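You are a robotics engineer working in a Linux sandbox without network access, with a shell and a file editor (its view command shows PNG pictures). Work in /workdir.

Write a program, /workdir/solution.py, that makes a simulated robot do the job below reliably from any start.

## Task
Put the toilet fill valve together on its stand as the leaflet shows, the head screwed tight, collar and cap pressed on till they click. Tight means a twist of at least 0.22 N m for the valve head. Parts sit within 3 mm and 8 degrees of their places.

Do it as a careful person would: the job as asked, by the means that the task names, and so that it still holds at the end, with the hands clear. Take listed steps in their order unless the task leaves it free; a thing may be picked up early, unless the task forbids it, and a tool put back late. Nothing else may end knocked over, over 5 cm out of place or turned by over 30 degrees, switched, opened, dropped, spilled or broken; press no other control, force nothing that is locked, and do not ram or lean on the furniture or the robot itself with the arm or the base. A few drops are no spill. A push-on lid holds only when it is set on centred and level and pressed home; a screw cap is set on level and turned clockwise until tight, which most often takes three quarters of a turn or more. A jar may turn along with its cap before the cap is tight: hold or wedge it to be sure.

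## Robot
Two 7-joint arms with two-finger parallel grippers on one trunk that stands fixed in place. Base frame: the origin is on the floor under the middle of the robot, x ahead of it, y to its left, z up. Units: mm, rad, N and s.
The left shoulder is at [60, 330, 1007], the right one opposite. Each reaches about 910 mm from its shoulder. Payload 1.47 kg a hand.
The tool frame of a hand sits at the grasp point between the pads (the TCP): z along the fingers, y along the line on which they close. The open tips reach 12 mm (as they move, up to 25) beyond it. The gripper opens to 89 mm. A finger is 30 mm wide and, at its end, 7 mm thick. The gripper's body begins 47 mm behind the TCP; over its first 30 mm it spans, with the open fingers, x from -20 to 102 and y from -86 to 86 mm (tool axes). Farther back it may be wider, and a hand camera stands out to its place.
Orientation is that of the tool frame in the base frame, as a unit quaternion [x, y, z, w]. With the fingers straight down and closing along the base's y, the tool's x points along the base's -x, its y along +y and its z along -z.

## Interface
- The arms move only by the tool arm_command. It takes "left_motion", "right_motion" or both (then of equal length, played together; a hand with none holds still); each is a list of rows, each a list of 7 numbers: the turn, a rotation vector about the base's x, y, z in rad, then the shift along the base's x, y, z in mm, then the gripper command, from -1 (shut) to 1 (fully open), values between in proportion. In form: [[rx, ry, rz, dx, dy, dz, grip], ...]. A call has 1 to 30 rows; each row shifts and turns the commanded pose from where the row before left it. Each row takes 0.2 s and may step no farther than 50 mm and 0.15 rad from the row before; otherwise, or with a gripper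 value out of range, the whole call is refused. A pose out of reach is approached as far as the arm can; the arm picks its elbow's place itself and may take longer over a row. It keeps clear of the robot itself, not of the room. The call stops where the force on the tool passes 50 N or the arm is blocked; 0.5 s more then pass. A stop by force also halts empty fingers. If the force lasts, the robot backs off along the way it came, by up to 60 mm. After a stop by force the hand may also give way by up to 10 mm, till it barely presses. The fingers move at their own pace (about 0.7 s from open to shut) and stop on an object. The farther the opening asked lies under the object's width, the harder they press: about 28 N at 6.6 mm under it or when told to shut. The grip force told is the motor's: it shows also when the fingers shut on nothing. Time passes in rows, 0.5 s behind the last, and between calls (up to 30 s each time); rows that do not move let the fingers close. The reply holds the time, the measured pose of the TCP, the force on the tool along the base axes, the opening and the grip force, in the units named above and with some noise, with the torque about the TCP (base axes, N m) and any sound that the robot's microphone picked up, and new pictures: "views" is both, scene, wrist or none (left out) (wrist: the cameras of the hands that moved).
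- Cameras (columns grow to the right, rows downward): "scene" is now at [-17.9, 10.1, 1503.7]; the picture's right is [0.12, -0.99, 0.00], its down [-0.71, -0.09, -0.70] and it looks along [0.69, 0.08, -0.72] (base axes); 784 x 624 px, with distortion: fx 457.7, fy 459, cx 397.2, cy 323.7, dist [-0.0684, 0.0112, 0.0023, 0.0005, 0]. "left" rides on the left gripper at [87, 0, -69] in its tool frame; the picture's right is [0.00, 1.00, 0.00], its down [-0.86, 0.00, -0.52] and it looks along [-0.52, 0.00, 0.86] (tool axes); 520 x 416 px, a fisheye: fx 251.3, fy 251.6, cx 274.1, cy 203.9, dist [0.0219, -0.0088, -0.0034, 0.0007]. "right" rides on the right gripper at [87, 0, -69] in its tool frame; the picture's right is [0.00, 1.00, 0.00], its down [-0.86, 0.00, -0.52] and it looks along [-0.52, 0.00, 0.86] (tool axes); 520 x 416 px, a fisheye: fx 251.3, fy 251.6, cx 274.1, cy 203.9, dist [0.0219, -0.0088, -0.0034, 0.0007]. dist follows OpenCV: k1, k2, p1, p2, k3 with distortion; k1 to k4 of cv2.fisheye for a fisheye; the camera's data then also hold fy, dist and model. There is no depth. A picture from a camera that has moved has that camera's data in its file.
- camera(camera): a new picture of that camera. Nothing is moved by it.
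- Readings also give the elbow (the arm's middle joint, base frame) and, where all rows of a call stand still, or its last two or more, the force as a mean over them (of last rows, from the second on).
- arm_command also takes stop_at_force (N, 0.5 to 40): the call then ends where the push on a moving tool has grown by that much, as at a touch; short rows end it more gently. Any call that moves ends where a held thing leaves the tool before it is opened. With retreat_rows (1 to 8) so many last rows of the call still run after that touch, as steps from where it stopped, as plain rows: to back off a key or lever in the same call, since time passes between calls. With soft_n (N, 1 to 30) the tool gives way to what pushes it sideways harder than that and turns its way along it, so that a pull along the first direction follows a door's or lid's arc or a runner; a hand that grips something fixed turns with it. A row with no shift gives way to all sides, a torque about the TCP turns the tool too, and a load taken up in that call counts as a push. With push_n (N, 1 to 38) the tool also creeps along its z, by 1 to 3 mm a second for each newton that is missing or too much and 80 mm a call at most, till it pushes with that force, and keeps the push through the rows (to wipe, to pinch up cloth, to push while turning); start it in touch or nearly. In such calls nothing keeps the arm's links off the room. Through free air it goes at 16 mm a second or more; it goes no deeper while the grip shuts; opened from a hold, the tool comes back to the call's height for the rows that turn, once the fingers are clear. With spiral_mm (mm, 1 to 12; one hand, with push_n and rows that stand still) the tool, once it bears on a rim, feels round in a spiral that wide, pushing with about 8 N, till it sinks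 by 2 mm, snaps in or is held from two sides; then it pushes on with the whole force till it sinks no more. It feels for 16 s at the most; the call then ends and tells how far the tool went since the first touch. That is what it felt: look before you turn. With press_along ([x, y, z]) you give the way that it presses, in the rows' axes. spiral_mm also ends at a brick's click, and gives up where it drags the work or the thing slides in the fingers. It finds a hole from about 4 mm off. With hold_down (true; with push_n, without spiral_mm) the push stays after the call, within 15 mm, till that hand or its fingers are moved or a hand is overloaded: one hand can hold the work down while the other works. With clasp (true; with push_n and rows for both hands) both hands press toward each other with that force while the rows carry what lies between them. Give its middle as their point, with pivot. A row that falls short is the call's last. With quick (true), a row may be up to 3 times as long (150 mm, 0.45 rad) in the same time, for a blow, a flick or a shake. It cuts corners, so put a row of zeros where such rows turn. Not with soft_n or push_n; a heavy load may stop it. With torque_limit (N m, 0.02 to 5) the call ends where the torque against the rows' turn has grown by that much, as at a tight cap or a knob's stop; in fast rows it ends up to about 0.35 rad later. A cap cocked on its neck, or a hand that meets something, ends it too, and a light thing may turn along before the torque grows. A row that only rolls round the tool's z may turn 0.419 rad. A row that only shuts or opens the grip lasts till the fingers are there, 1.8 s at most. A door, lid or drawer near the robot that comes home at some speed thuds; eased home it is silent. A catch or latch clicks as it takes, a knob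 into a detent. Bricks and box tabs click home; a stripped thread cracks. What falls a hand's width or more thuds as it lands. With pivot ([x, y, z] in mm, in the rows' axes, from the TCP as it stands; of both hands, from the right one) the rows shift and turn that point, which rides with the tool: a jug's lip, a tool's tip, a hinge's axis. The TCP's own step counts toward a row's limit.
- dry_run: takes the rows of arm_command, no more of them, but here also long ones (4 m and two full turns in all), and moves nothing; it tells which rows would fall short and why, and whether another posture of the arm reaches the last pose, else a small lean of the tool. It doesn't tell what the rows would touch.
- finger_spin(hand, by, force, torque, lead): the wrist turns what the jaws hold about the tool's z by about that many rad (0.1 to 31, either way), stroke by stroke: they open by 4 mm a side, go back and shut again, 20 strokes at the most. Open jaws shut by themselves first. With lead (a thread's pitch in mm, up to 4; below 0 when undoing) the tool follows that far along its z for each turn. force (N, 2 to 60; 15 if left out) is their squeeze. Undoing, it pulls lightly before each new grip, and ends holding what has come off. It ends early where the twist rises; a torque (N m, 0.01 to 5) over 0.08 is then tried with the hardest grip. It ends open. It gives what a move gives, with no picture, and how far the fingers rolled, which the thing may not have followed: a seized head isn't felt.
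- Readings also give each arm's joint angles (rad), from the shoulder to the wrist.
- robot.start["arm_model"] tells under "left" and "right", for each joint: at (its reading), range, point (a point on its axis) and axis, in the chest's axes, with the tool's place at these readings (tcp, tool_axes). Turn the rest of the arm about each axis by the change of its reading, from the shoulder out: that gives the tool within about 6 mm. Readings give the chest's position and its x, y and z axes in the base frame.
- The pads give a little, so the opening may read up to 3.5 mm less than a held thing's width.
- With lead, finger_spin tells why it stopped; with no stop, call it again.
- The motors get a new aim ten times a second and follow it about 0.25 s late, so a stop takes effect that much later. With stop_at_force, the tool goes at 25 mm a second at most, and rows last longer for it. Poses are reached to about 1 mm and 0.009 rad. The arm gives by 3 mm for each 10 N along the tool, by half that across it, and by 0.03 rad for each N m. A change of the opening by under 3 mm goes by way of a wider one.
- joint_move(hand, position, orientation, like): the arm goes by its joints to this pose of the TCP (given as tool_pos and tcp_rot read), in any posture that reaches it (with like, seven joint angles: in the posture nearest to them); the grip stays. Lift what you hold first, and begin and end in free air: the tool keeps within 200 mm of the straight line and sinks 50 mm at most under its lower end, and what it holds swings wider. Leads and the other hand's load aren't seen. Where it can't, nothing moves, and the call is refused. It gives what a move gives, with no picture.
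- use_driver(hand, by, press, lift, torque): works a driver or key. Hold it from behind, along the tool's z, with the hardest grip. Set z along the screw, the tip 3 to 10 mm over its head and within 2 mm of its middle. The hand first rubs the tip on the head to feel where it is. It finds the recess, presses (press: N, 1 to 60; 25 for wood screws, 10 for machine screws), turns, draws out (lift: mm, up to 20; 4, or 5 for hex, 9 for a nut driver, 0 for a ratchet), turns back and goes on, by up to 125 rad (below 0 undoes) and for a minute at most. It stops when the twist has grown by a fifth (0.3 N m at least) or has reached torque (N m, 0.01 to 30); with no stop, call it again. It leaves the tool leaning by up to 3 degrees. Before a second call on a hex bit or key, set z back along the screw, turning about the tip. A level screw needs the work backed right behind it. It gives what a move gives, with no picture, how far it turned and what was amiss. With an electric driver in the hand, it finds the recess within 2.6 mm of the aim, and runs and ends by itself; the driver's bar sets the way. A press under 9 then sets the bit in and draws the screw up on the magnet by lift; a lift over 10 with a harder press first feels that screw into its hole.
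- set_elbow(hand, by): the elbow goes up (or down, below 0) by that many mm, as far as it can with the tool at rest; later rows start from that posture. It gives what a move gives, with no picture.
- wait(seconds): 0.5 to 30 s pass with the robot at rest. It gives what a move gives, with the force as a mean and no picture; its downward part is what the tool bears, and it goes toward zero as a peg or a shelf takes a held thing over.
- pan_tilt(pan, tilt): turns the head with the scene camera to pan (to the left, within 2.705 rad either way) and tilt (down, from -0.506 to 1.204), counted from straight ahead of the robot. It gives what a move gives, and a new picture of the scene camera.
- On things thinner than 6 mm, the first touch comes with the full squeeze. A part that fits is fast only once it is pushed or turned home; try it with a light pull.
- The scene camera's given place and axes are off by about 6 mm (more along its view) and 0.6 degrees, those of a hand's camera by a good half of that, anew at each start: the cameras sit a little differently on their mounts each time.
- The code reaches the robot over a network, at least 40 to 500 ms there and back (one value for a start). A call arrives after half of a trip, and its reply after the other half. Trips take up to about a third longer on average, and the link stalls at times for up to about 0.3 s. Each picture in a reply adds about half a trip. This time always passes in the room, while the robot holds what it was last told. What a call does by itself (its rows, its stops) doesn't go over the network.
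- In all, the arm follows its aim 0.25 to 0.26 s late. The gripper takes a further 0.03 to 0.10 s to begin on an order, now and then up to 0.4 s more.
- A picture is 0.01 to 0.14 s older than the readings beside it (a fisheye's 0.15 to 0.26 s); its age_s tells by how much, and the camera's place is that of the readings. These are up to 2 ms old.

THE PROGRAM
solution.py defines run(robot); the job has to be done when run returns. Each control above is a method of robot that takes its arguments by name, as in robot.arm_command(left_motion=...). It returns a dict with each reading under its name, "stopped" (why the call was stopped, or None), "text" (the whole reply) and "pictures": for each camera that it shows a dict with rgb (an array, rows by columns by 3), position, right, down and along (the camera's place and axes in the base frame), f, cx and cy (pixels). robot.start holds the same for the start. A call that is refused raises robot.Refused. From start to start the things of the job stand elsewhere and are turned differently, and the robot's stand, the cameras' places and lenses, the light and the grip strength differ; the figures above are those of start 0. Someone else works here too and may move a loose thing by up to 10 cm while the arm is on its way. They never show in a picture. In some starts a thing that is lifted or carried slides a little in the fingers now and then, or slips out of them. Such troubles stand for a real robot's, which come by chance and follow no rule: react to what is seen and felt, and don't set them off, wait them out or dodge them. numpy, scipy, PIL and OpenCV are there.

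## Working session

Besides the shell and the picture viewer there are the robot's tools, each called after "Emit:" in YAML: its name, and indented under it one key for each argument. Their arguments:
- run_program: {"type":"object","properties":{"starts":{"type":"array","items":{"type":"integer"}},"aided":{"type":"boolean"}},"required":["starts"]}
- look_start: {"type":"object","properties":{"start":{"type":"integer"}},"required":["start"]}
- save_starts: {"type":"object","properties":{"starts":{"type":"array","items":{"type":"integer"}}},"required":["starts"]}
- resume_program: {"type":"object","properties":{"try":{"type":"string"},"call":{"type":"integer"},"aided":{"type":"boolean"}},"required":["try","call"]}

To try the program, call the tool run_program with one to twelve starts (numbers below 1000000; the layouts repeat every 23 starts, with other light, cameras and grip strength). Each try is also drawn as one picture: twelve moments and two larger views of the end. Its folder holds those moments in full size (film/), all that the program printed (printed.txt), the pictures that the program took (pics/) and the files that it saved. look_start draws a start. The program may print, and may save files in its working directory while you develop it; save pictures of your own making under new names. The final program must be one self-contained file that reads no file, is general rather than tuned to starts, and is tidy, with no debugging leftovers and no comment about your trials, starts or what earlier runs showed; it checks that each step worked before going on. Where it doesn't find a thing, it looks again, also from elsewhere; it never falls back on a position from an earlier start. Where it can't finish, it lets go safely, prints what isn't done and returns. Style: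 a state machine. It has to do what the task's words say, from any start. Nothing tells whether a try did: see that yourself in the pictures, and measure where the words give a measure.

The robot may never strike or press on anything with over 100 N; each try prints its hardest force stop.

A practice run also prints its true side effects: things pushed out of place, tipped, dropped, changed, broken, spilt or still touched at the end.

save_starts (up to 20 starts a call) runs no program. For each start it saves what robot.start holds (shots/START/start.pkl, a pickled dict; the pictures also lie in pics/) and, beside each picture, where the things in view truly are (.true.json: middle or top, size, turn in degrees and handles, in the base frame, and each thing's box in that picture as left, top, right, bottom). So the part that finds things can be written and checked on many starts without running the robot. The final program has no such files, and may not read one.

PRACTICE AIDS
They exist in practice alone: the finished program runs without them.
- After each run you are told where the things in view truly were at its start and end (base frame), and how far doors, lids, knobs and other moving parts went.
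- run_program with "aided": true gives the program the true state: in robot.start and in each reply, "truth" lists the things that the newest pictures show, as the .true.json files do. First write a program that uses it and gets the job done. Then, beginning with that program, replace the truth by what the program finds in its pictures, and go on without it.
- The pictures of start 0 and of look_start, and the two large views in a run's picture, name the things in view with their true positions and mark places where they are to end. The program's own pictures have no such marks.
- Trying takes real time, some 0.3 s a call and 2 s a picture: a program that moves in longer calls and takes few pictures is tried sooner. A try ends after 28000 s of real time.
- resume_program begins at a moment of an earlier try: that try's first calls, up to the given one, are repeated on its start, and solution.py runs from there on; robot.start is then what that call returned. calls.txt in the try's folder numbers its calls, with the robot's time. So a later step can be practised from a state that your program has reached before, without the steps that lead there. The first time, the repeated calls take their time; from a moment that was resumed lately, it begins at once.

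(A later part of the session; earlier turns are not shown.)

```bash
cd /workdir; cat src/c_view.py src/d_things.py
```

```text
# ---------------------------------------------------------------- pictures

def finger_tip(width):
    """How far the finger tips reach beyond the TCP at an opening."""
    return np.sqrt(55.0 ** 2 - (width / 2 - 8.9) ** 2) - 30.0


def box(xs, ys, zs):
    return np.array(list(product(xs, ys, zs)), float)


def pick_pixels(image, pixels):
    """Values of an image at an array of pixel places."""
    flat = pixels.reshape(len(pixels), -1, 2).astype(np.float32)
    return cv2.remap(image, flat, None, cv2.INTER_LINEAR).reshape(pixels.shape[:-1] + image.shape[2:])


class View:
    """A picture with its camera; mount is the camera's turn and shift from its given place."""

    def __init__(self, picture, mount=np.zeros(6), arm=None):
        self.image = cv2.GaussianBlur(picture["rgb"].astype(np.float32), (0, 0), 0.6)
        self.given = (np.array(picture["position"], float),
                      np.array([picture["right"], picture["down"], picture["along"]], float))
        self.focal = np.array([picture["f"], picture.get("fy", picture["f"])])
        self.centre = np.array([picture["cx"], picture["cy"]])
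        self.dist = np.array(picture.get("dist", np.zeros(5)), float)
        self.fisheye = picture.get("model") == "fisheye"
        self.remount(mount)
        self.free = self.free_pixels(arm)

    def remount(self, mount):
        place, axes = self.given
        self.place, self.axes = place + mount[3:] @ axes, turn(mount[:3]) @ axes

    def project(self, points):
        local = (points - self.place) @ self.axes.T
        flat, k = local[..., :2], self.dist
        if self.fisheye:
            angle = np.arctan2(np.linalg.norm(flat, axis=-1), local[..., 2])[..., None]
            flat = unit(flat) * angle * np.polyval([*k[3::-1], 1], angle ** 2)
        else:
            flat = np.clip(flat / np.maximum(local[..., 2:], 1.0), -2, 2)
            square = np.sum(flat ** 2, axis=-1, keepdims=True)
            skew = k[[3, 2]]
            flat = flat * (np.polyval([k[4], k[1], k[0], 1], square) + 2 * (flat @ skew)[..., None]) + square * skew
        return flat * self.focal + self.centre

    def free_pixels(self, arm):
        """One where the picture shows the room, not the lens's rim or the camera's own hand."""
        free = np.zeros(self.image.shape[:2], np.float32)
        free[3:-3, 3:-3] = 1
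        if self.fisheye:
            rows, columns = np.indices(free.shape)
            free[np.hypot(columns - self.centre[0], rows - self.centre[1]) > 1.05 * self.focal[0]] = 0
        if arm is not None:
            half, tip = arm.width / 2, finger_tip(arm.width)
            finger = box((-16, 16), (half - 0.5, half + 13), (tip + 1, tip - 40))
            link = np.r_[box((-18, 18), (max(half - 6, 6), half + 18), (tip - 34,)), box((-18, 18), (8, 90), (-62,))]
            for corners in (finger, finger * [1, -1, 1], link, link * [1, -1, 1], box((-20, 29), (-55, 55), (-45, -90))):
                between = np.linspace(corners[:, None], corners[None], 7).reshape(-1, 3)
                pixels = self.project(between @ arm.rot.T + arm.place)
                cv2.fillConvexPoly(free, cv2.convexHull(pixels.round().astype(np.int32)), 0)
        return free


# ---------------------------------------------------------------- round things and their outlines

class Shape:
    """A solid of revolution: its section as (radius, height) corners, and the corners that show as rims."""

    def __init__(self, section, rims):
        self.section, self.rims = np.array(section, float), np.array(rims, float)
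        self.radius, self.height = self.section.max(0)
        self.solid = np.zeros((int(self.height * 4) + 9, int(self.radius * 4) + 9), np.uint8)
        cv2.fillPoly(self.solid, [(self.section * 4 + [0, 4]).round().astype(np.int32)], 1)
        self.solid = cv2.erode(self.solid, np.ones((5, 5), np.uint8))

    def rim_lines(self):
        """Points on the rims, and the rims' directions there."""
        ring = np.array([heading(angle) for angle in np.linspace(0, 2 * np.pi, 60, endpoint=False)])
        points = np.concatenate([ring * radius + UP * height for radius, height in self.rims])
        return points, np.cross(UP, points)

    def side_lines(self, eye):
        """Points on the lines where an eye sees the outer walls end, and the lines' directions."""
        points, ways = [np.zeros((0, 3))], [np.zeros((0, 3))]
        for (radius, height), (wider, higher) in zip(self.section, np.diff(self.section, axis=0)):
            grazing = (radius + wider * (eye[2] - height) / max(higher, 1)) / np.hypot(*eye[:2])
            for side in (1, -1) if higher > 5 and abs(grazing) < 0.9 else ():
                out = heading(bearing((0, 0), eye) + side * np.arccos(grazing))
                shares = np.linspace(0.1, 0.9, int(higher / 1.5))[:, None]
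                points.append(out * (radius + wider * shares) + UP * (height + higher * shares))
                ways.append(out * wider + UP * higher + 0 * shares)
        return np.concatenate(points), np.concatenate(ways)

    def holds(self, points):
        """Which of these points, in the shape's own frame, lie inside it."""
        column = np.minimum(np.hypot(points[..., 0], points[..., 1]) * 4, self.solid.shape[1] - 1)
        row = np.clip(points[..., 2] * 4 + 4.5, 0, self.solid.shape[0] - 1)
        return self.solid[row.astype(int), column.astype(int)] > 0


@dataclass
class Body:
    """A shape with the middle of its foot at a place, its axis along the last column of rot."""
    shape: Shape
    foot: np.ndarray
    rot: np.ndarray = field(default_factory=lambda: np.eye(3))

    def world(self, points):
        return points @ self.rot.T + self.foot

    def within(self, origin, axes):
        """The same body in another frame."""
        return Body(self.shape, (self.foot - origin) @ axes, axes.T @ self.rot)

    def screen(self, points, eye):
        """For each point, the height on the body that an eye sees in its stead, or -1 if the point is not hidden."""
        ways, size = unit(eye - points), np.hypot(self.shape.radius, self.shape.height / 2)
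        nearest = np.sum((self.world(UP * self.shape.height / 2) - points) * ways, 1, keepdims=True)
        first, last = np.maximum(nearest - size, 0.5), np.maximum(nearest + size, 0.5)
        depths = first + (last - first) * np.linspace(1, 0, int(40 + size / 2)) ** 1.5
        rays = (points[:, None] + ways[:, None] * depths[..., None] - self.foot) @ self.rot
        inside = self.shape.holds(rays)
        return np.where(inside.any(1), rays[np.arange(len(rays)), inside.argmax(1), 2], -1)

    def hides(self, points, eye):
        return self.screen(points, eye) > -1

    def lowest(self):
        """The height of its lowest point."""
        rise = self.rot[2, 2]
        return self.foot[2] + (self.shape.section @ [-np.sqrt(max(1 - rise ** 2, 0)), rise]).min()

    def outline(self, view, others=()):
        """Visible points of its edges, in its own frame, and the edges' normals in the picture."""
        points, ways = self.shape.rim_lines()
        if abs(self.rot[2, 2]) < 0.9:
            points, ways = map(np.concatenate, zip((points, ways), self.shape.side_lines((view.place - self.foot) @ self.rot)))
        pixels = view.project(self.world(points))
        along = unit(view.project(self.world(points + 0.01 * ways)) - pixels)
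        seen = pick_pixels(view.free, pixels) > 0.99
        for body in (self, *others):
            seen &= ~body.hides(self.world(points), view.place)
        return points[seen], along[seen, ::-1] * [1, -1]


def contrast(view, pixels, normals):
    """Change of colour across a line through each pixel, as a share of the brightness there."""
    ahead, behind = (pick_pixels(view.image, pixels + side * normals) for side in (0.6, -0.6))
    return np.linalg.norm(ahead - behind, axis=-1) / np.sqrt(60 * (ahead + behind).mean(-1) + 600)


def nearest_edges(view, pixels, normals, reach):
    """The edge near each pixel along its normal, and a weight for it."""
    offsets = np.arange(-reach - 0.5, reach + 0.6, 0.5)
    steps = contrast(view, pixels[:, None] + normals[:, None] * offsets[:, None], normals[:, None])
    before, middle, after = steps[:, :-2], steps[:, 1:-1], steps[:, 2:]
    peaks = middle * (middle >= before) * (middle > after) * np.exp(-(offsets[1:-1] / reach) ** 2)
    best = np.arange(len(pixels)), peaks.argmax(1)
    bend = np.minimum(before + after - 2 * middle, -1e-6)[best]
    found = offsets[1:-1][best[1]] + np.clip(0.25 * (before - after)[best] / bend, -0.25, 0.25)
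    weights = np.clip((middle[best] - 0.025) / 0.1, 0, 1) * (peaks[best] > 0)
    return pixels + normals * found[:, None], weights


def edge_score(view, body, others=()):
    """How well a body's outline lies on edges, from 0 to 1."""
    points, normals = body.outline(view, others)
    if len(points) < 12:
        return 0.0
    return float(nearest_edges(view, view.project(body.world(points)), normals, 1.5)[1].mean())


def edge_length(view, body, others):
    """How much more of a body's outline lies on edges than chance would have it, in lengths of its girth."""
    points, normals = body.outline(view, others)
    if len(points) < 12:
        return -1.0
    pixels, slack = view.project(body.world(points)), max(1, 250 / np.linalg.norm(view.place - body.foot))
    edges, weights = nearest_edges(view, pixels, normals, 1.5 * slack)
    close = np.exp(-0.5 * np.sum((edges - pixels) ** 2, 1) / (0.6 * slack) ** 2)
    return float((weights * close - 0.3) @ np.hypot(points[:, 0], points[:, 1])) / body.shape.radius / 60


def ripple(view, body, count):
    """How clearly so many teeth show round the bore at a body's foot, from 0 to 1."""
    if (view.place - body.foot) @ body.rot[:, 2] > 0:
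        return 0.0
    angles, bore = np.linspace(0, 2 * np.pi, 128, endpoint=False), body.shape.rims[:, 0].min()
    rings = np.array([[heading(angle) * (bore + out) for angle in angles] for out in (-0.7, 0, 0.7)])
    shades = pick_pixels(view.image, view.project(body.world(rings))).mean((0, 2))
    waves = np.abs(np.fft.rfft(shades)) / shades.sum()
    return float(np.clip((waves[count] - 1.5 * waves[[count - 3, count - 2, count + 2, count + 3]].mean() - 0.003) / 0.008, 0, 1))


def best_shift(view, bodies, others, reach):
    """The level shift of these bodies, up to reach, that lays their outlines best on edges."""
    outlines = [body.outline(view, [b for b in (*bodies, *others) if b is not body]) for body in bodies]
    points = np.concatenate([body.world(outline[0]) for body, outline in zip(bodies, outlines)])
    normals = np.concatenate([outline[1] for outline in outlines])
    if len(points) < 12:
        return np.zeros(3)
    steps = np.linspace(-reach, reach, 2 * int(min(reach * 1.5, 20)) + 1)
    shifts = box(steps, steps, [0])
    pixels = view.project(points + shifts[:, None])
    scores = np.tanh(contrast(view, pixels, normals) / 0.12) * pick_pixels(view.free, pixels)
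    return shifts[scores.mean(1).argmax()]


def softened(misses):
    """Misses in pixels, scaled for a least-squares fit so that the large ones count for little."""
    return 0.5 * np.sign(misses) * np.sqrt(np.log1p((misses / 0.4) ** 2))


def fit_outlines(arrange, slack, others=()):
    """Fits parameters, each expected within its slack of zero, so that outlines lie on edges.

    arrange(parameters) gives a list of (view, bodies). Returns the parameters and
    the share of the outlines that found an edge.
    """
    slack = np.asarray(slack, float)
    values, support = np.zeros(len(slack)), 0.0

    def sightings(parameters):
        return [(view, body, bodies) for view, bodies in arrange(parameters) for body in bodies]

    def misses(parameters):
        return [np.sum((view.project(body.world(points)) - edges) * normals, 1)
                for (view, body, _), (points, normals, edges, _) in zip(sightings(parameters), matches)]

    for reach in (3.0, 2.0, 1.5, 1.5):
        matches = []
        for view, body, bodies in sightings(values):
            points, normals = body.outline(view, [b for b in (*bodies, *others) if b is not body])
            found = nearest_edges(view, view.project(body.world(points)), normals, reach) if len(points) else (normals, [])
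            matches.append((points, normals, *found))
        weights = np.concatenate([match[3] for match in matches])
        if weights.sum() < 10:
            return values, 0.0
        values = least_squares(lambda v: np.r_[softened(np.concatenate(misses(v)) * weights), v / slack],
                               values, x_scale=slack, max_nfev=12).x
        support = float(np.mean((np.abs(np.concatenate(misses(values))) < 0.8) & (weights > 0.15)))
    return values, support


# ---------------------------------------------------------------- the things of the job

YAWS = np.arange(16) * np.pi / 8
AXES = np.array([UP, -UP, *map(heading, YAWS)])     # the ways that a loose part's top may point


@dataclass(eq=False)
class Kind:
    """What a thing looks like and, for a part, how it is held and where it goes."""
    name: str
    shape: Shape
    colour: tuple       # log brightness, red over green and blue over green, against the table
    face: tuple         # inner radius, outer radius and height of the face that shows from above
    width: float = 0    # between the pads
    low: float = 0      # the fingers' lowest corner, above the foot
    entry: float = 0    # height of the foot above the table where the part meets the stack
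    rest: float = 0     # where it comes to rest by itself
    seat: float = 0     # where it is home
    fixing: str = ""
    waist: float = 0    # height of its widest stretch, where it is held once it has fallen over
    lying: float = np.pi / 2    # its lean when it lies on its side
    steady: float = 0.6         # a lean from which it surely falls back on its foot
    teeth: int = 0              # round the bore at its foot
    painted: float = 0          # the height from which on it has its colour

    @property
    def ring(self):
        return self.entry - self.rest > 50

    @property
    def face_points(self):
        inner, outer, height = self.face
        return np.array([heading(a) * r + UP * height for a in np.arange(0, 6.2, 0.4) for r in np.linspace(inner, outer, 3)])

    def resting(self, place, lean=0.0, yaw=0.0):
        """The thing on the table with its waist over a place, its top leaning toward yaw."""
        rot = turn(UP * yaw) @ turn([0, lean, 0])
        sunk = Body(self.shape, place - rot[:, 2] * self.waist, rot)
        return Body(self.shape, sunk.foot + UP * (place[2] - sunk.lowest()), rot)


STAND = Kind("stand",
             Shape([(0, 0), (58, 0), (58, 13), (54, 20), (11.8, 20), (11.8, 165), (7.2, 165), (7.2, 141), (0, 141)],
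                   [(58, 0), (58, 13.2), (11.9, 165), (7.2, 165)]),
             (-0.62, -0.17, 0.15), (30, 54, 20))
HOLDER = Kind("filter holder", Shape([(0, 0), (31, 0), (31, 17), (0, 17)], []), (-0.35, 0.23, -0.37), (9, 21, 17))
WASHER = Kind("cone washer",
              Shape([(12.5, 0), (22, 0), (22, 6.5), (16.5, 14), (12.5, 14)],
                    [(21.8, 0), (21.8, 6.5), (12.5, 14), (12.5, 0)]),
              (-1.25, 0.01, 0.0), (13, 21, 10), width=43, low=2, entry=165, rest=20, seat=20, waist=4, steady=1.3)
COLLAR = Kind("lock collar",
              Shape([(12.3, 0), (19.5, 0), (19.5, 16), (12.3, 16)], [(19.5, 16), (12.3, 16), (19.5, 0), (12, 0)]),
              (0.17, -0.01, 0.01), (13.5, 18.5, 16), width=38.5, low=2.5, entry=165, rest=37, seat=35, fixing="click",
              waist=8, steady=0.8, teeth=18)
CUP = Kind("float cup",
           Shape([(13, 0), (27.4, 0), (27.4, 49.6), (15, 50), (13, 48)], [(27.4, 49.6), (12.9, 48), (27.4, 0), (13, 0)]),
           (-0.27, 0.22, -0.72), (16, 26, 50), width=54, low=20, entry=165, rest=51, seat=51, waist=25, steady=0.5)
FILTER = Kind("inlet filter",
              Shape([(0, 0), (6.3, 0), (6.3, 20), (10.2, 20), (10.2, 29), (0, 29)], [(10.2, 28.7), (10, 20), (6, 0)]),
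              (-0.44, -0.52, 0.07), (0, 8.5, 29), width=20.4, low=21.5, entry=165, rest=145, seat=145,
              waist=24.5, lying=1.38, steady=0.1, painted=20)
HEAD = Kind("valve head",
            Shape([(0, 18), (12.3, 18), (12.3, 0), (22, 0), (22, 20), (23.5, 23), (18.5, 28), (18.8, 34), (15, 34), (15, 28), (0, 28)],
                  [(23.5, 23), (18.8, 33.7), (15, 33.7), (22, 0), (2.9, 28.3), (12.3, 0)]),
            (-0.57, -0.04, 0.09), (0, 20, 29), width=46, low=8, entry=165, rest=158, seat=152, fixing="screw",
            waist=16, lying=1.5, steady=0.5)
SEAL = Kind("valve seal",
            Shape([(0, 0), (14, 0), (14, 2.5), (6, 2.5), (6, 17), (0, 17)], [(13.9, 2), (5.6, 16), (13.9, 0)]),
            (-1.09, 0.84, -0.10), (0, 11.5, 4), width=12.6, low=7.5, entry=186, rest=180, seat=180,
            waist=1.5, lying=2.11, steady=0.8)
CAP = Kind("valve cap",
           Shape([(0, 22), (20.3, 22), (20.3, 0), (23.7, 0), (23.7, 24.5), (14, 27), (0, 28)], [(23.6, 24.5), (23.8, 0), (20.3, 0)]),
           (-0.61, 0.30, 0.53), (0, 21, 26), width=47.5, low=8, entry=186, rest=177, seat=176, fixing="click", waist=12)
PARTS = (WASHER, COLLAR, CUP, FILTER, HEAD, SEAL, CAP)     # in the leaflet's order
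THINGS = (STAND, HOLDER) + PARTS
CELL = 2.5


def annulus(inner, outer):
    steps = np.arange(-int(outer / CELL) - 1, int(outer / CELL) + 2) * CELL
    radii = np.hypot(steps[:, None], steps)
    kernel = np.clip((outer - radii) / CELL + 0.5, 0, 1) * np.clip((radii - inner) / CELL + 0.5 + (inner == 0), 0, 1)
    return (kernel / kernel.sum()).astype(np.float32)


class Colours:
    """A picture's colours as they differ from the table's, which is sampled at the given places."""

    def __init__(self, view, table_places):
        log = np.log(view.image + 8)
        tone = np.dstack([log.mean(2), log[..., 0] - log[..., 1], log[..., 2] - log[..., 1]])
        pixels = view.project(table_places)
        samples = pick_pixels(tone, pixels)[pick_pixels(view.free, pixels) > 0.99]
        if len(samples) < 30:
            samples = tone[::16, ::16][view.free[::16, ::16] > 0]
        near = np.linalg.norm((samples[:, None] - samples[::5]) / [0.15, 0.03, 0.03], axis=2) < 1
        tone -= np.median(samples[near[:, near.sum(0).argmax()]], 0)
        plain = (np.abs(tone[..., 1:]) < 0.05).all(2) & (np.abs(tone[..., 0] + 0.1) < 0.35)
        weight = plain * view.free
        light = cv2.blur(weight * tone[..., 0], (61, 61)) / (cv2.blur(weight, (61, 61)) + 0.02)
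        tone[..., 0] -= np.minimum(light, 0.08)
        self.view, self.shade, self.table = view, tone[..., 0].copy(), weight * (np.abs(tone[..., 0] + 0.1) < 0.18)
        odds = {kind: self.odds(tone, kind.colour) for kind in THINGS}
        total = sum(odds.values()) + sum(self.odds(tone, (shade, 0, 0)) for shade in (-0.03, -0.25, -0.5)) + 0.01
        self.likeness = {kind: (odds[kind] / total * view.free).astype(np.float32) for kind in THINGS}

    @staticmethod
    def odds(tone, colour):
        vivid = np.hypot(*colour[1:])
        spread = [0.03 + 0.2 * abs(colour[0]) + 0.2 * vivid, 0.03 + 0.17 * vivid, 0.03 + 0.17 * vivid]
        misfit = (tone - np.float32(colour)) / np.float32(spread)
        return np.exp(-0.5 * np.einsum("ijk,ijk->ij", misfit, misfit))

    def shares(self, kind, foot):
        """How much plain table shows where this thing's face would be, and how much of that is in view."""
        pixels = self.view.project(foot + kind.face_points)
        table = pick_pixels(self.table, pixels) * (1 - pick_pixels(self.likeness[kind], pixels))
        return table.mean(), pick_pixels(self.view.free, pixels).mean()

    def shown(self, kind, body, others):
        """How much the visible part of a body's face has the colour of its kind."""
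        points = body.world(kind.face_points)
        pixels = self.view.project(points)
        seen = pick_pixels(self.view.free, pixels) > 0.99
        for other in others:
            seen &= ~other.hides(points, self.view.place)
        return np.sum(pick_pixels(self.likeness[kind], pixels) * seen) / max(seen.sum(), 10)

    def overlap(self, kind, body):
        """How well a body covers the patch that has its kind's colour, from 0 to 1."""
        view, middle = self.view, body.world(UP * kind.waist)
        size, way = np.hypot(body.shape.radius, body.shape.height / 2) + 8, unit(middle - view.place)
        across, steps = unit(np.cross(way, view.axes[1])), np.linspace(-1.2, 1.2, 36) * size
        backdrop = box(steps, steps, [size]) @ np.array([across, np.cross(way, across), way]) + middle
        like, free = (pick_pixels(image, view.project(backdrop)) for image in (self.likeness[kind], view.free))
        covered = (body.screen(backdrop, view.place) >= kind.painted) * free
        return np.minimum(like, covered).sum() / (np.maximum(like, covered).sum() + 1)

    def spots(self, kind, middle, reach, upright):
        """Where, within reach of a place on the table, this kind of thing shows: (score, foot), best first."""
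        inner, outer, height = kind.face
        steps = np.arange(-reach - 2 * outer, reach + 2 * outer, CELL)
        feet = box(steps, steps, [0]).reshape(len(steps), -1, 3) + middle
        pixels = self.view.project(feet + UP * height)
        like, table, free = (pick_pixels(image, pixels) for image in (self.likeness[kind], self.table, self.view.free))
        around = annulus(kind.shape.radius + 6, kind.shape.radius + 20)
        seen = np.maximum(cv2.filter2D(free, -1, around), 0.5)
        score = cv2.filter2D(like, -1, annulus(inner, outer))
        if not upright:
            shade, whole = pick_pixels(self.shade, pixels), annulus(0, kind.shape.radius + 6)
            variance = cv2.filter2D(shade ** 2, -1, whole) - cv2.filter2D(shade, -1, whole) ** 2
            disc, rim = (cv2.filter2D(like, -1, annulus(*band)) for band in ((0, outer), (0.7 * outer, 1.15 * outer)))
            score = np.max([score, disc, rim], 0) * np.clip(variance / 0.003, 0, 1)
        score -= cv2.filter2D(like, -1, around) / seen
        score *= np.clip(cv2.filter2D(table, -1, around) / seen / 0.6, 0.2, 1)
        peaks = (score > 0.15) & (score == cv2.dilate(score, np.ones((13, 13))))
        return sorted(zip(score[peaks].tolist(), feet[peaks]), key=lambda spot: -spot[0])[:4]
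```

```bash
cd /workdir; cat src/e_world.py
```

```text
# ---------------------------------------------------------------- where things are

@dataclass(eq=False)
class Guess:
    """A place where a thing may be, and how it rests there."""
    foot: np.ndarray
    evidence: float
    votes: np.ndarray = field(default_factory=lambda: 0.02 * AXES @ UP)     # for each way that its top may point
    lean: float = 0.0
    yaw: float = 0.0

    def weigh(self, stances, eye):
        """Adds a picture's scores for the ways it may rest; a near picture counts for more."""
        weight = min((200 / np.linalg.norm(eye - self.foot)) ** 2, 2)
        self.votes = self.votes * (1 - weight / 4) + weight * np.array([stance[0] for stance in stances])
        _, self.foot, self.lean, self.yaw = stances[self.votes.argmax()]


class World:
    """What is known of the table, the loose things on it and the stack on the stand."""

    def __init__(self, pan):
        self.table = 740.0      # a usual table, until the hand cameras have measured it
        self.ahead = pan
        self.guesses = {kind: [] for kind in THINGS}
        self.vacated = []       # where parts stood before they were taken
        self.stack = {}         # the parts on the stand, with the heights of their feet
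        self.upset = set()      # the parts that may have fallen over

    def best(self, kind):
        return max(self.guesses[kind], key=lambda guess: guess.evidence, default=None)

    def where(self, kind):
        best = self.best(kind)
        return at_height(best.foot, self.table) if best and best.evidence > 0.25 else None

    def body(self, kind):
        return kind.resting(self.where(kind), self.best(kind).lean, self.best(kind).yaw)

    def loose(self):
        places = {kind: self.where(kind) for kind in THINGS if kind not in self.stack}
        return {kind: foot for kind, foot in places.items() if foot is not None}

    def spread(self):
        """Places on the table where things stand or stood."""
        return np.array([self.middle(), *self.loose().values(), *self.vacated])

    def note(self, kind, foot):
        self.guesses[kind] = [] if foot is None else [Guess(foot, 1.5)]

    def expect(self, kind, body):
        """Notes a part that is let go over the table, where it may fall either way."""
        self.upset.add(kind)
        self.guesses[kind] = [Guess(body.world(UP * kind.waist), 1.5, 0.25 * AXES @ body.rot[:, 2])]

    def doubt(self, kind):
        """Drops the best guess at where a thing is."""
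        self.guesses[kind] = [guess for guess in self.guesses[kind] if guess is not self.best(kind)]

    def middle(self):
        stand = self.where(STAND)
        return heading(self.ahead) * 700 + UP * self.table if stand is None else stand

    def stack_bodies(self, foot):
        return [Body(STAND.shape, foot)] + [Body(kind.shape, foot + UP * height) for kind, height in self.stack.items()]

    def stack_height(self):
        return max([STAND.shape.height] + [height + kind.shape.height for kind, height in self.stack.items()])

    def colours(self, view):
        around = bearing((0, 0), self.middle()) + np.linspace(-0.45, 0.45, 30)
        return Colours(view, np.array([heading(a) * d + UP * self.table for a in around for d in range(580, 800, 18)]))

    def observe(self, view, kinds, held=(), rough=False):
        """Weighs a picture's evidence on where these things are, and tells which of them it shows.

        A rough picture only adds hints.
        """
        colours, shown = self.colours(view), []
        for kind in kinds:
            guesses, sightings = self.guesses[kind], self.sightings(colours, kind, held)
            seen_again = []
            for score, foot, stances in sightings:
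                near = [guess for guess in guesses if apart(guess.foot, foot) < (40 if rough else 25 if stances else 14)]
                if not near:
                    near = [Guess(foot, 0.0)]
                    guesses += near
                if not rough and score > min(0.35, near[0].evidence / 2) and near[0] not in seen_again:
                    near[0].foot = foot
                    if stances:
                        near[0].weigh(stances, view.place)
                near[0].evidence = min(near[0].evidence + score * (0.6 if rough else 1), 2.0)
                seen_again.append(near[0])
            if rough:
                continue
            best = max([sighting[0] for sighting in sightings], default=0)
            for guess in guesses:
                if guess not in seen_again:
                    table, free = colours.shares(kind, at_height(guess.foot, self.table))
                    if table > 0.8:
                        guess.evidence = 0
                    elif free > 0.8 and best > 0.4:
                        guess.evidence = min(guess.evidence, best / 2)
            guesses[:] = [guess for guess in guesses if guess.evidence > 0]
            if self.best(kind) in seen_again:
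                shown.append(kind)
        return shown

    def sightings(self, colours, kind, held):
        """Places with a thing's colour, scored by how well its outline fits there; for an upset part also its stances."""
        found, spots = [], colours.spots(kind, self.middle(), 560, kind not in self.upset)
        expected = self.where(kind)
        if kind in self.upset and expected is not None and all(apart(foot, expected) > 15 for _, foot in spots):
            spots.append((0.5, expected))
        for score, foot in spots:
            stances = None
            if kind in self.upset:
                stances = score_stances(colours, kind, foot, held)
                fit, foot, _, _ = max(stances, key=lambda stance: stance[0])
                score *= np.clip((fit - 0.6) / 0.8, 0, 1)
            elif kind is STAND:
                foot, support = locate(colours.view, self.stack_bodies(foot), held, 12)
                score *= np.sqrt(support)
            elif kind is not HOLDER:
                foot, support = locate(colours.view, [Body(kind.shape, foot)], held, 5)
                score *= support
            if score > 0.12:
                found.append((score, foot, stances))
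        return sorted(found, key=lambda sighting: -sighting[0])

    def height_on_stand(self, view, kind, low, high):
        """How high, between two heights, a part sits on the stand if it shows there; refines the stand's place too."""
        colours, foot = self.colours(view), self.where(STAND)

        def bodies(shift, height):
            stack = {**self.stack, kind: height}
            return [Body(each.shape, foot + shift + UP * z) for each, z in {STAND: 0, **stack}.items()]

        shift = best_shift(view, bodies(0, low)[:-1], bodies(0, low)[-1:], 6)
        scores = {}
        for height in np.arange(low, high + 0.1, 1.5):
            *below, part = bodies(shift, height)
            scores[height] = colours.shown(kind, part, below) * edge_score(view, part, below)
        height = max(scores, key=scores.get)
        if scores[height] < 0.12:
            return None
        values, _ = fit_outlines(lambda v: [(view, bodies(shift + [*v[:2], 0], height + v[2]))], [3, 3, 1.5])
        self.note(STAND, foot + shift + [*values[:2], 0])
        return float(np.clip(height + values[2], low, high))


def locate(view, bodies, others, reach):
    """Slides upright bodies together over the table till their outlines fit; gives the first one's foot."""
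    def moved(shift):
        return [Body(body.shape, body.foot + shift, body.rot) for body in bodies]

    rough = best_shift(view, bodies, others, reach)
    fine, support = fit_outlines(lambda v: [(view, moved(rough + [*v, 0]))], [4, 4], others)
    return bodies[0].foot + rough + [*fine, 0], support


def score_stances(colours, kind, near, others):
    """For each way that a part's top may point, its best fit near a place: (score, place, lean, yaw)."""
    view = colours.view

    def scored(place, lean, yaw):
        body = kind.resting(place, lean, yaw)
        teeth = 0.6 * ripple(view, body, kind.teeth) if kind.teeth else 0
        return edge_length(view, body, others) + colours.overlap(kind, body) + teeth, place, lean, yaw

    def refined(_, place, lean, yaw):
        v, _ = fit_outlines(lambda v: [(view, [kind.resting(place + [*v[:2], 0], lean, yaw + v[2])])], [4, 4, 0.25], others)
        return scored(place + [*v[:2], 0], lean, yaw + v[2])

    poses = [(0.0, 0.0), (np.pi, 0.0)] + [(kind.lying, yaw) for yaw in YAWS]
    stances = [scored(near + best_shift(view, [kind.resting(near, *pose)], others, 12), *pose) for pose in poses]
    likely = [0, 1, *2 + np.argsort([-stance[0] for stance in stances[2:]])[:4]]
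    if max(stance[0] for stance in stances) < 0.4:
        return stances
    return [refined(*stance) if index in likely else stance for index, stance in enumerate(stances)]


def fit_held(view, body, hinge):
    """Where a held part is in the picture: it may have shifted, and pivoted about the line between the pads."""
    def posed(v):
        rot = turn(hinge * v[3])
        middle = body.world(UP * body.shape.height / 2)
        return Body(body.shape, middle + v[:3] + rot @ (body.foot - middle), rot @ body.rot)

    rough = np.r_[best_shift(view, [body], (), 3), 0]
    fine, support = fit_outlines(lambda v: [(view, [posed(rough + v)])], [1.5, 1.5, 0.5, 0.004])
    return posed(rough + fine), support


def trace(view, foot, bodies_at, reach):
    """Points on the stack's rims, from its foot, and the pixels where a picture shows them."""
    near, _ = locate(view, bodies_at(foot), (), reach)

    def posed(v):
        rot = turn([v[3], v[4], 0])
        return [Body(body.shape, near + v[:3] + rot @ (body.foot - near), rot) for body in bodies_at(near)]

    bodies = posed(fit_outlines(lambda v: [(view, posed(v))], [6, 6, 8, 0.02, 0.02])[0])
    outlines = [body.outline(view, [b for b in bodies if b is not body])[0] for body in bodies]
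    points = np.concatenate([plain.world(points) for plain, points in zip(bodies_at(np.zeros(3)), outlines)])
    return points, view.project(np.concatenate([body.world(points) for body, points in zip(bodies, outlines)]))


def calibrate(views, foot, bodies_at, table_slack):
    """A hand camera's true mount and the stand's foot, from pictures of the stand; also the misfit in pixels."""
    def misses(v):
        for view in views:
            view.remount(v[:6])
        return [(view.project(points + foot + v[6:]) - pixels).ravel() / np.sqrt(len(points))
                for view, (points, pixels) in zip(views, traces)]

    def weighed(v):
        return np.concatenate([2.5 * miss / (1 + miss @ miss) ** 0.25 for miss in misses(v)] + [v / slack])

    slack, values = np.array([0.007] * 3 + [3.5, 3.5, 6, 30, 30, table_slack]), np.zeros(9)
    for reach in (14, 6, 3):
        traces = [trace(view, foot + values[6:], bodies_at, reach) for view in views]
        values = least_squares(weighed, values, x_scale=slack).x
        misfit = np.linalg.norm(np.concatenate(misses(values))) / np.sqrt(len(views))
    return values[:6], foot + values[6:], misfit
```

```bash
cd /workdir; cat src/f_plan.py
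```

```text
# ---------------------------------------------------------------- planning

RING_TILT = 1.1     # flat enough for the hand camera to pass the tube on the way down
TILTS = {1.1: 0.0, 0.85: 0.15, 0.6: 0.5, 0.45: 0.65, 0.3: 0.75, 0.0: 1.0}      # with their costs
TAKING_TILTS = {**TILTS, -0.3: 1.2, -0.6: 2.5}                                  # for a part that has fallen over
LEAVING_TILTS = {**TAKING_TILTS, 1.35: 0.8, -0.6: 1.3, -0.85: 1.5}
ALL_ROUND = np.arange(-12, 12) * np.pi / 12
PLAY = 14           # the fingers open by this much more than a part is wide
LIFT = 45           # of the hand between two strokes on the valve head
HIGH = 270          # above the table, a height from which the hand can go anywhere


def filled(corners, count=5):
    """Points spread over a solid with these corners."""
    return np.unique(np.linspace(corners[:, None], corners[None], count).reshape(-1, 3).round(), axis=0)


def hand_points(width):
    """Points of the hand, in the tool's frame, at an opening."""
    half, tip = width / 2, finger_tip(width)
    knuckle = (54 + 0.37 * width, -46 - 0.28 * width)
    finger = np.r_[filled(box((-15, 15), (half, half + 7), (tip, tip - 12)), 3),
                   filled(box((-15, 15), (half, half + 13), (tip - 12, tip - 42)), 3),
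                   filled(np.r_[box((-15, 15), (half + 13,), (tip - 42,)), box((-9, 9), knuckle[:1], knuckle[1:])])]
    shell = np.r_[box((-24, 24), (-48, 48), (-47,)), box((-36, 36), (-42, 42), (-150,))]
    return np.r_[finger, finger * [1, -1, 1], filled(shell, 9), filled(box((-55,), (-17, 17), (-84, -120))),
                 filled(box((72, 102), (-17, 17), (-62, -100)), 3)]


def link_balls(arm, q):
    """Middles and radii of balls that cover the arm from the elbow to the flange."""
    tcp, tool, points, axes = arm.chain.forward(q)
    along, wrist, elbow, across = tool[:, :, 2], points[:, 5], points[:, 3], axes[:, 5]
    middles = [tcp - 170 * along, tcp - 225 * along, wrist - 15 * along, wrist + 65 * across, wrist - 65 * across]
    middles += [wrist + share * (elbow - wrist) for share in (0.3, 0.55, 0.8, 1.0)]
    return np.stack(middles, 1), np.array([42, 48, 52, 45, 45, 70, 90, 100, 100])


def grasp_offset(width, low, tilt):
    """How far a part's waist is ahead of the TCP, and its underside below it."""
    tip, sine, cosine = finger_tip(width), abs(np.sin(tilt)), np.cos(tilt)
    return np.sign(tilt) * max(0.0, tip * sine - 15 * cosine - 3), low + tip * cosine + 15 * sine


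def reach_below(width, rot):
    """How far the hand reaches below its TCP."""
    return -(hand_points(width) @ rot[2]).min()


def leaning(body):
    return float(np.arccos(np.clip(body.rot[2, 2], -1, 1)))


def fallen_to(kind, body):
    """The lean at which a part comes to rest when it is let go on the table in a pose."""
    lean = leaning(body)
    if lean < kind.steady:
        return 0.0
    return kind.lying if lean < kind.lying + 0.25 and kind is not WASHER else np.pi


@dataclass
class Hold:
    """One way to come at a part or at the stand."""
    arm: Arm
    tilt: float
    azimuth: float
    width: float
    offset: tuple       # of the held part from the TCP: ahead and below
    top: float = 0      # above the table, the height that the hand comes down from
    cost: float = 0

    @classmethod
    def upright(cls, kind, arm, tilt, azimuth, top=0):
        return cls(arm, tilt, azimuth, kind.width, grasp_offset(kind.width, kind.low, tilt), top, TILTS.get(tilt, 0))

    @property
    def rot(self):
        return attitude(self.azimuth, self.tilt)

    def tcp(self, foot):
        return foot - heading(self.azimuth) * self.offset[0] + UP * self.offset[1]


class Planner:
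    """Finds ways for the hands that keep clear of the things, the other arm and the room."""

    def __init__(self, world, arms):
        self.world, self.arms = world, arms

    def other(self, arm):
        return next(each for each in self.arms if each is not arm)

    def obstacles(self, without=(), berth=0):
        """Upright cylinders as x, y, radius, top."""
        rows = [(0, 0, 0, -1e3)]
        for kind, foot in self.world.loose().items():
            if kind is STAND and kind not in without:
                rows += [(*foot[:2], 58, foot[2] + 20), (*foot[:2], 28 + berth, foot[2] + self.world.stack_height())]
            elif kind not in without:
                height = max(kind.shape.height, 2 * kind.shape.radius * (kind in self.world.upset))
                rows.append((*foot[:2], kind.shape.radius, foot[2] + height))
        return np.array(rows)

    def beyond(self, points, corners=()):
        """How far points lie outside the ground plan that the things and some more corners span."""
        edges = ConvexHull([*self.world.spread()[:, :2], *corners], qhull_options="QJ").equations
        return (points[..., :2] @ edges[:, :2].T + edges[:, 2]).max(-1)

    def beyond_room(self, points):
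        """How far points lie outside the ground plan that the robot and the things span: it holds no wall."""
        return self.beyond(points, [arm.shoulder[:2] - [behind, 0] for arm in self.arms for behind in (0, 200)])

    def inside_room(self, arm, q):
        """How well elbow and wrist keep to the known room in each posture."""
        return 25 - self.beyond_room(arm.chain.forward(q)[2][:, [3, 5]]).max(1)

    def gaps(self, arm, q, width, obstacles, load=None):
        """The least gap between the arm and the things, the table or the other arm, in each posture."""
        tcp, tool, _, _ = arm.chain.forward(q)
        hand = hand_points(width)
        if load is not None:
            hand = np.r_[hand, load.world(box(*[np.array([-0.8, 0.8]) * load.shape.radius] * 2, (0, load.shape.height)))]
        balls, radii = link_balls(arm, q)
        points = np.concatenate([hand @ tool.transpose(0, 2, 1) + tcp[:, None], balls], 1)
        sizes = np.r_[np.zeros(len(hand)), radii]
        beside = apart(points[:, :, None], obstacles) - obstacles[:, 2]
        above = points[:, :, 2:] - obstacles[:, 3]
        gaps = np.hypot(np.maximum(beside, 0), np.maximum(above, 0)) + np.minimum(np.maximum(beside, above), 0)
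        other = self.other(arm)
        idle, idle_radii = link_balls(other, other.idle[None])
        idle, idle_radii = np.r_[idle[0], [3 * idle[0, 0] - 2 * idle[0, 1]]], np.r_[idle_radii, 105]
        to_other = np.linalg.norm(points[:, :, None] - idle, axis=3) - idle_radii
        to_table = (balls[..., 2] - radii).min(1) - self.world.table + 5
        return np.minimum((np.minimum(gaps.min(2), to_other.min(2)) - sizes).min(1), to_table)

    def clearance(self, arm, q, width, obstacles):
        """The gaps of these postures, but less where the arm reaches out into the unknown room."""
        to_room = self.inside_room(arm, q)
        return np.minimum(self.gaps(arm, q, width, obstacles), np.where(to_room > 0, np.inf, 18 + to_room))

    def rate(self, ways, foot, without):
        """Those of one arm's holds that can be had at a place, with their costs; the cheapest first."""
        arm, width = ways[0].arm, ways[0].width + PLAY
        rots, lows = np.array([way.rot for way in ways]), np.array([way.tcp(foot) for way in ways])
        highs = np.array([at_height(place, self.world.table + way.top) for way, place in zip(ways, lows)])
        (low, low_easy), (high, high_easy) = (arm.chain.inverse(places, rots) for places in (lows, highs))
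        swerves = np.abs([(way.azimuth - bearing(arm.shoulder, foot) + np.pi) % (2 * np.pi) - np.pi for way in ways])
        bent = (low[:, 5] * high[:, 5] > 0) & (np.minimum(abs(low[:, 5]), abs(high[:, 5])) > 0.25)
        gaps = np.minimum(*(self.clearance(arm, q, width, self.obstacles(without)) for q in (low, high)))
        strain = np.maximum(abs(low[:, 3] - 2), abs(high[:, 3] - 2)) - 0.8
        outreach = self.beyond_room(lows + rots @ [100, 0, -80]) - 50
        already = (apart(lows, arm.aim) < 30) & (np.linalg.norm(rotvec(rots @ arm.aim_rot.T), axis=1) < 0.14)
        costs = (np.maximum([16 - gaps, 5 - gaps, strain, outreach], 0).T @ [0.25, 2, 3, 0.04] - 0.8 * already
                 + 3 * np.minimum(swerves, 0.6 + swerves / 4) * [0.3 + max(way.tilt, 0) for way in ways])
        good = low_easy & high_easy & (bent | (swerves < 0.01)) & (gaps > 1)
        rated = [replace(way, cost=way.cost + cost) for way, cost, usable in zip(ways, costs, good) if usable]
        return sorted(rated, key=lambda way: way.cost)

    def holds(self, kind, foot, arm, tilts, without, top):
        """For each tilt, the best way for an arm to hold an upright part with its foot at a place."""
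        ways = [Hold.upright(kind, arm, tilt, bearing(arm.shoulder, foot) + swerve, top)
                for tilt in tilts for swerve in np.arange(-6, 7) * (0.15 if tilt > 0.4 else 0.25)]
        return {way.tilt: way for way in self.rate(ways, foot, without)[::-1]}

    def picks(self, kind, foot):
        for top in (200, 120):
            ways = {(arm, tilt): way for arm in self.arms for tilt, way in self.holds(kind, foot, arm, TILTS, [kind], top).items()}
            if ways:
                break
        return ways

    def fittings(self, kind):
        seat = self.world.where(STAND) + UP * kind.rest
        tilts = (RING_TILT,) if kind.ring else tuple(TILTS)
        return {(arm, tilt): way for arm in self.arms if arm.calibrated
                for tilt, way in self.holds(kind, seat, arm, tilts, [kind, STAND], HIGH - 15).items()}

    def fitting(self, kind):
        """The best hold on a part that is on the stand."""
        ways = self.fittings(kind).values()
        if not ways:
            raise Trouble("the stand is out of reach")
        return min(ways, key=lambda way: way.cost + 0.5 * way.arm.parked)

    @staticmethod
    def pair(takes, gives):
        """The cheapest two holds with the same arm and tilt, or None."""
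        pairs = [(takes[key], gives[key]) for key in takes if key in gives]
        return min(pairs, key=lambda pair: pair[0].cost + pair[1].cost + 0.5 * pair[0].arm.parked, default=None)

    def room_at(self, kind, spots):
        """The gap between a part, if it stood there, and the other things."""
        others = self.obstacles([kind])
        return (apart(spots[..., None, :], others) - others[:, 2]).min(-1) - kind.shape.radius

    def free_spots(self, kind, near):
        """Empty places among the things, where the table must be; roomy ones near a place first."""
        feet = self.world.spread()[:, :2]
        spots = box(*[np.arange(low, high, 20) for low, high in zip(feet.min(0), feet.max(0))], [self.world.table])
        gaps, depths = self.room_at(kind, spots), -self.beyond(spots)
        good = (depths > 0) & (gaps > 25)
        order = np.argsort((apart(spots, near) - 3 * np.minimum(gaps, 70) - 2 * np.minimum(depths, 50))[good])
        return spots[good][order]

    def delivery(self, kind):
        """Holds that take an upright part to the stand, or else to a spot from where it can go there; or None."""
        takes, gives = self.picks(kind, self.world.where(kind)), self.fittings(kind)
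        if self.pair(takes, gives):
            return (*self.pair(takes, gives), None)
        for spot in self.free_spots(kind, self.world.where(kind))[:120:2] if takes and gives else ():
            there = self.picks(kind, spot)
            if self.pair(takes, there) and self.pair(there, gives):
                return (*self.pair(takes, there), spot)
        return None

    def leavings(self, kind, arm, width, load, tilt, origin):
        """Holds at a tilt and free spots, handy and near its origin, for putting down what an arm holds."""
        body = load.within(0, attitude(0, tilt).T)
        offset = body.world(UP * kind.waist)[0], max(-body.lowest(), reach_below(width, attitude(0, tilt)) + 2)
        near = origin - heading(bearing(arm.shoulder, origin)) * max(apart(arm.shoulder, origin) - 580, 0)
        for spot in self.free_spots(kind, near)[:120:12]:
            ways = [Hold(arm, tilt, bearing(arm.shoulder, spot) + swerve, width, offset, 130) for swerve in ALL_ROUND]
            yield from ((way, spot) for way in self.rate(ways, spot, [kind])[::3] if way.cost < 6)

    def fallen_picks(self, kind, body, askew):
        """The holds on a part that has fallen over: one for each arm, tilt and way that it then sits in the hand."""
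        waist, axis, best = body.world(UP * kind.waist), body.rot[:, 2], {}
        width = 2 * kind.shape.radius - 1
        if askew:
            width = 2 * np.hypot(kind.shape.radius, max(kind.waist, kind.shape.height - kind.waist))
        for arm, (top, extra) in product(self.arms, ((200, 0), (120, 1))):
            along = bearing((0, 0), axis) + box((0, np.pi), (0, 0.12, -0.12), [0]).sum(1)
            ways = [Hold(arm, tilt, azimuth, width, grasp_offset(width, max(2, waist[2] - body.lowest() - 10), tilt), top,
                         cost + extra + 0.5 * arm.parked + 12 * abs(attitude(azimuth, 0)[:, 1] @ axis))
                    for tilt, cost in TAKING_TILTS.items()
                    for azimuth in (bearing(arm.shoulder, waist) + ALL_ROUND if askew or axis[2] < -0.9 else along)]
            for way in self.rate(ways, at_height(waist, body.lowest()), [kind]):
                key = arm, way.tilt, heading(way.azimuth) @ axis > 0.5
                best[key] = min(best.get(key, way), way, key=lambda each: each.cost)
        return list(best.values())

    def tumbles(self, kind, body, final):
        """Ways to take a fallen part up and put it down turned: (take, give, spot, how it comes to rest); the best first."""
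        place, options = at_height(body.world(UP * kind.waist), body.lowest()), []
        takes = self.fallen_picks(kind, body, False) or ([] if final else self.fallen_picks(kind, body, True))
        for take, (tilt, cost) in product(takes, LEAVING_TILTS.items()):
            load = body.within(take.tcp(place), take.rot)
            left = load.within(0, attitude(0, tilt).T)
            fall, lean = max(left.lowest() + reach_below(take.width, attitude(0, tilt)), 0), fallen_to(kind, left)
            cost += take.cost + fall / 10 + (8 + lean + 3 * abs(leaning(left) - lean) if lean else 2 * leaning(left) / kind.steady)
            if not (final and lean):
                options.append((cost, take, load, tilt, lean))
        for _, take, load, tilt, lean in sorted(options, key=lambda option: option[0])[:12]:
            for give, spot in islice(self.leavings(kind, take.arm, take.width, load, tilt, place), 8):
                yield take, give, spot, kind.resting(spot, lean, bearing((0, 0), give.rot @ load.rot[:, 2]))

    def righting(self, kind):
        """Holds and a spot that stand a fallen part up, or leave it so that the next move can; or None."""
        fallback = None
        for *way, after in islice(self.tumbles(kind, self.world.body(kind), False), 40):
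            if leaning(after) == 0 or next(self.tumbles(kind, after, True), None):
                return way
            fallback = fallback or way
        return fallback

    def outermost(self, arm):
        """The place among the things that lies farthest out on this arm's side."""
        return max(self.world.spread(), key=lambda foot: bearing(arm.shoulder, foot) * arm.shoulder[1])

    def parking(self, arm):
        """A pose out of the other arm's way, as high and as far back as the elbow has room for."""
        azimuth = bearing(arm.shoulder, self.outermost(arm))
        poses = [(arm.shoulder + heading(azimuth) * 420 + UP * up, attitude(azimuth, tilt))
                 for up, tilt in ((250, 0.6), (195, 0.35), (145, 0))]
        roomy = self.inside_room(arm, arm.chain.inverse(*zip(*poses))[0]) > 0
        return poses[np.argmax(roomy) if roomy.any() else -1]

    def lookout(self, arm, share, tilt):
        """A pose from which the hand camera sees the table, some share of the way from the middle to the arm's side."""
        target = self.world.middle() + share * (self.outermost(arm) - self.world.middle())
        azimuth, reach = bearing(arm.shoulder, target), np.clip(apart(arm.shoulder, target) - 120, 480, 620)
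        return at_height(arm.shoulder + heading(azimuth) * reach, self.world.table + HIGH), attitude(azimuth, tilt)

    def stand_views(self, arm):
        """Poses within reach from which the hand camera sees the stand from different sides."""
        top = self.world.where(STAND) + UP * self.world.stack_height()
        radial = bearing(arm.shoulder, top)
        poses = [(top - heading(radial + swerve) * back + UP * up, attitude(radial + swerve, tilt))
                 for swerve, tilt, back, up in ((0, 0.4, 120, 70), (0.8, 0.4, 100, 70), (-0.8, 0.4, 100, 70),
                                                (-0.45, 1.0, 60, 55), (0.45, 1.0, 60, 55), (0, 1.1, 40, 45))]
        q, easy = arm.chain.inverse(*zip(*poses))
        good = easy & (self.clearance(arm, q, arm.width, self.obstacles()) > 18)
        return [pose for pose, usable in zip(poses, good) if usable]

    def viewpoint(self, hold, kind, sides=(0,)):
        """A pose short of the stand, or to its side if that is better over the table, to see it past a held part."""
        arm, over = hold.arm, hold.tcp(self.world.where(STAND) + UP * (kind.entry + 20))
        places, rots, costs = [], [], []
        for distance, side in product((100, 85, 70, 55, 40), sides):
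            spin = turn(UP * distance * np.sin(side) / apart(arm.shoulder, over))
            places.append(arm.shoulder + spin @ (over - heading(hold.azimuth) * distance * np.cos(side) - arm.shoulder))
            rots.append(spin @ hold.rot)
            costs.append(self.beyond(places[-1]) + 0.4 * apart(places[-1], arm.aim) - 10 * distance)
        q, easy = arm.chain.inverse(places, rots)
        best = np.argmin(costs + 1e4 * ~(easy & (self.clearance(arm, q, 89, self.obstacles()) > 18)))
        return places[best], rots[best]

    def stroke(self):
        """The hold on the valve head that leaves the widest turn to both sides, and that turn."""
        foot = self.world.where(STAND) + UP * HEAD.rest
        obstacles, swerves, options = self.obstacles([STAND]), np.arange(-15, 16) * 0.1, []
        for arm, tilt in product(self.arms, (0.0, 0.15, 0.3, 0.45, 0.6, 0.75)):
            hold = Hold.upright(HEAD, arm, tilt, bearing(arm.shoulder, foot))
            rots, good = [turn(UP * swerve) @ hold.rot for swerve in swerves], True
            for lift in (0, LIFT):
                q, easy = arm.chain.inverse([hold.tcp(foot) + UP * lift] * len(rots), rots)
                good &= easy & (q[:, 3] > 0.7) & (q[:, 5] > 0.3) & (self.clearance(arm, q, HEAD.width + PLAY, obstacles) > 10)
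            reach = np.abs(swerves[~good]).min(initial=1.6) - 0.1
            if arm.calibrated and reach > 0.15:
                options.append((reach - tilt - 0.1 * arm.parked, hold, reach))
        if not options:
            raise Trouble("the valve head is out of reach for turning")
        return max(options, key=lambda option: option[0])[1:]

    def ladder(self, arm, place, rot, floor):
        """For each of a row of levels from a floor up, the nearest place within reach in line with a place, and the posture there."""
        levels = np.maximum(self.world.table + np.arange(60, HIGH + 100, 30), floor)
        places = np.array([at_height(place, level) for level in (*levels, place[2])])
        q, easy = arm.chain.inverse(places, [rot] * len(places))
        easy[-1] = True
        rungs = (abs(places[:, 2] - levels[:, None]) + 1e4 * ~easy).argmin(1)
        return zip(places[rungs], q[rungs])

    def way(self, arm, place, rot):
        """A start and an end, in line with the tool and with a place, between which the arm can swing: low, but clear.

        An empty hand gives the stand a wide berth, in case it has been moved. A part is carried close over the table.
        """
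        berth, floor = (90, place[2]) if arm.load is None else (10, min(place[2], arm.aim[2]))
        obstacles, goal = np.r_[self.obstacles(berth=berth), [(0, 0, 1e4, self.world.table)]], arm.chain.inverse(place, rot)[0]
        options = []
        for (start, first), (end, last) in zip(self.ladder(arm, arm.aim, arm.aim_rot, arm.aim[2]), self.ladder(arm, place, rot, floor)):
            path = np.linspace(first if start[2] > arm.aim[2] else arm.joints, last, 16)[1:]
            if end[2] < place[2] - 1:
                if np.abs(last - goal)[0, [4, 6]].max() > 0.5:
                    continue
                path = np.r_[path, np.linspace(last, goal[0], 5)]
            gap = self.gaps(arm, path, arm.width, obstacles, arm.load).min()
            if gap > 18:
                return start, end
            options.append((gap, start, end, path))
        _, start, end, path = max(options, key=lambda option: option[0])
        if self.gaps(arm, path, arm.width, self.obstacles(), arm.load).min() < 2:
            raise Trouble(f"no free way for the {arm.side} arm")
        return start, end
```

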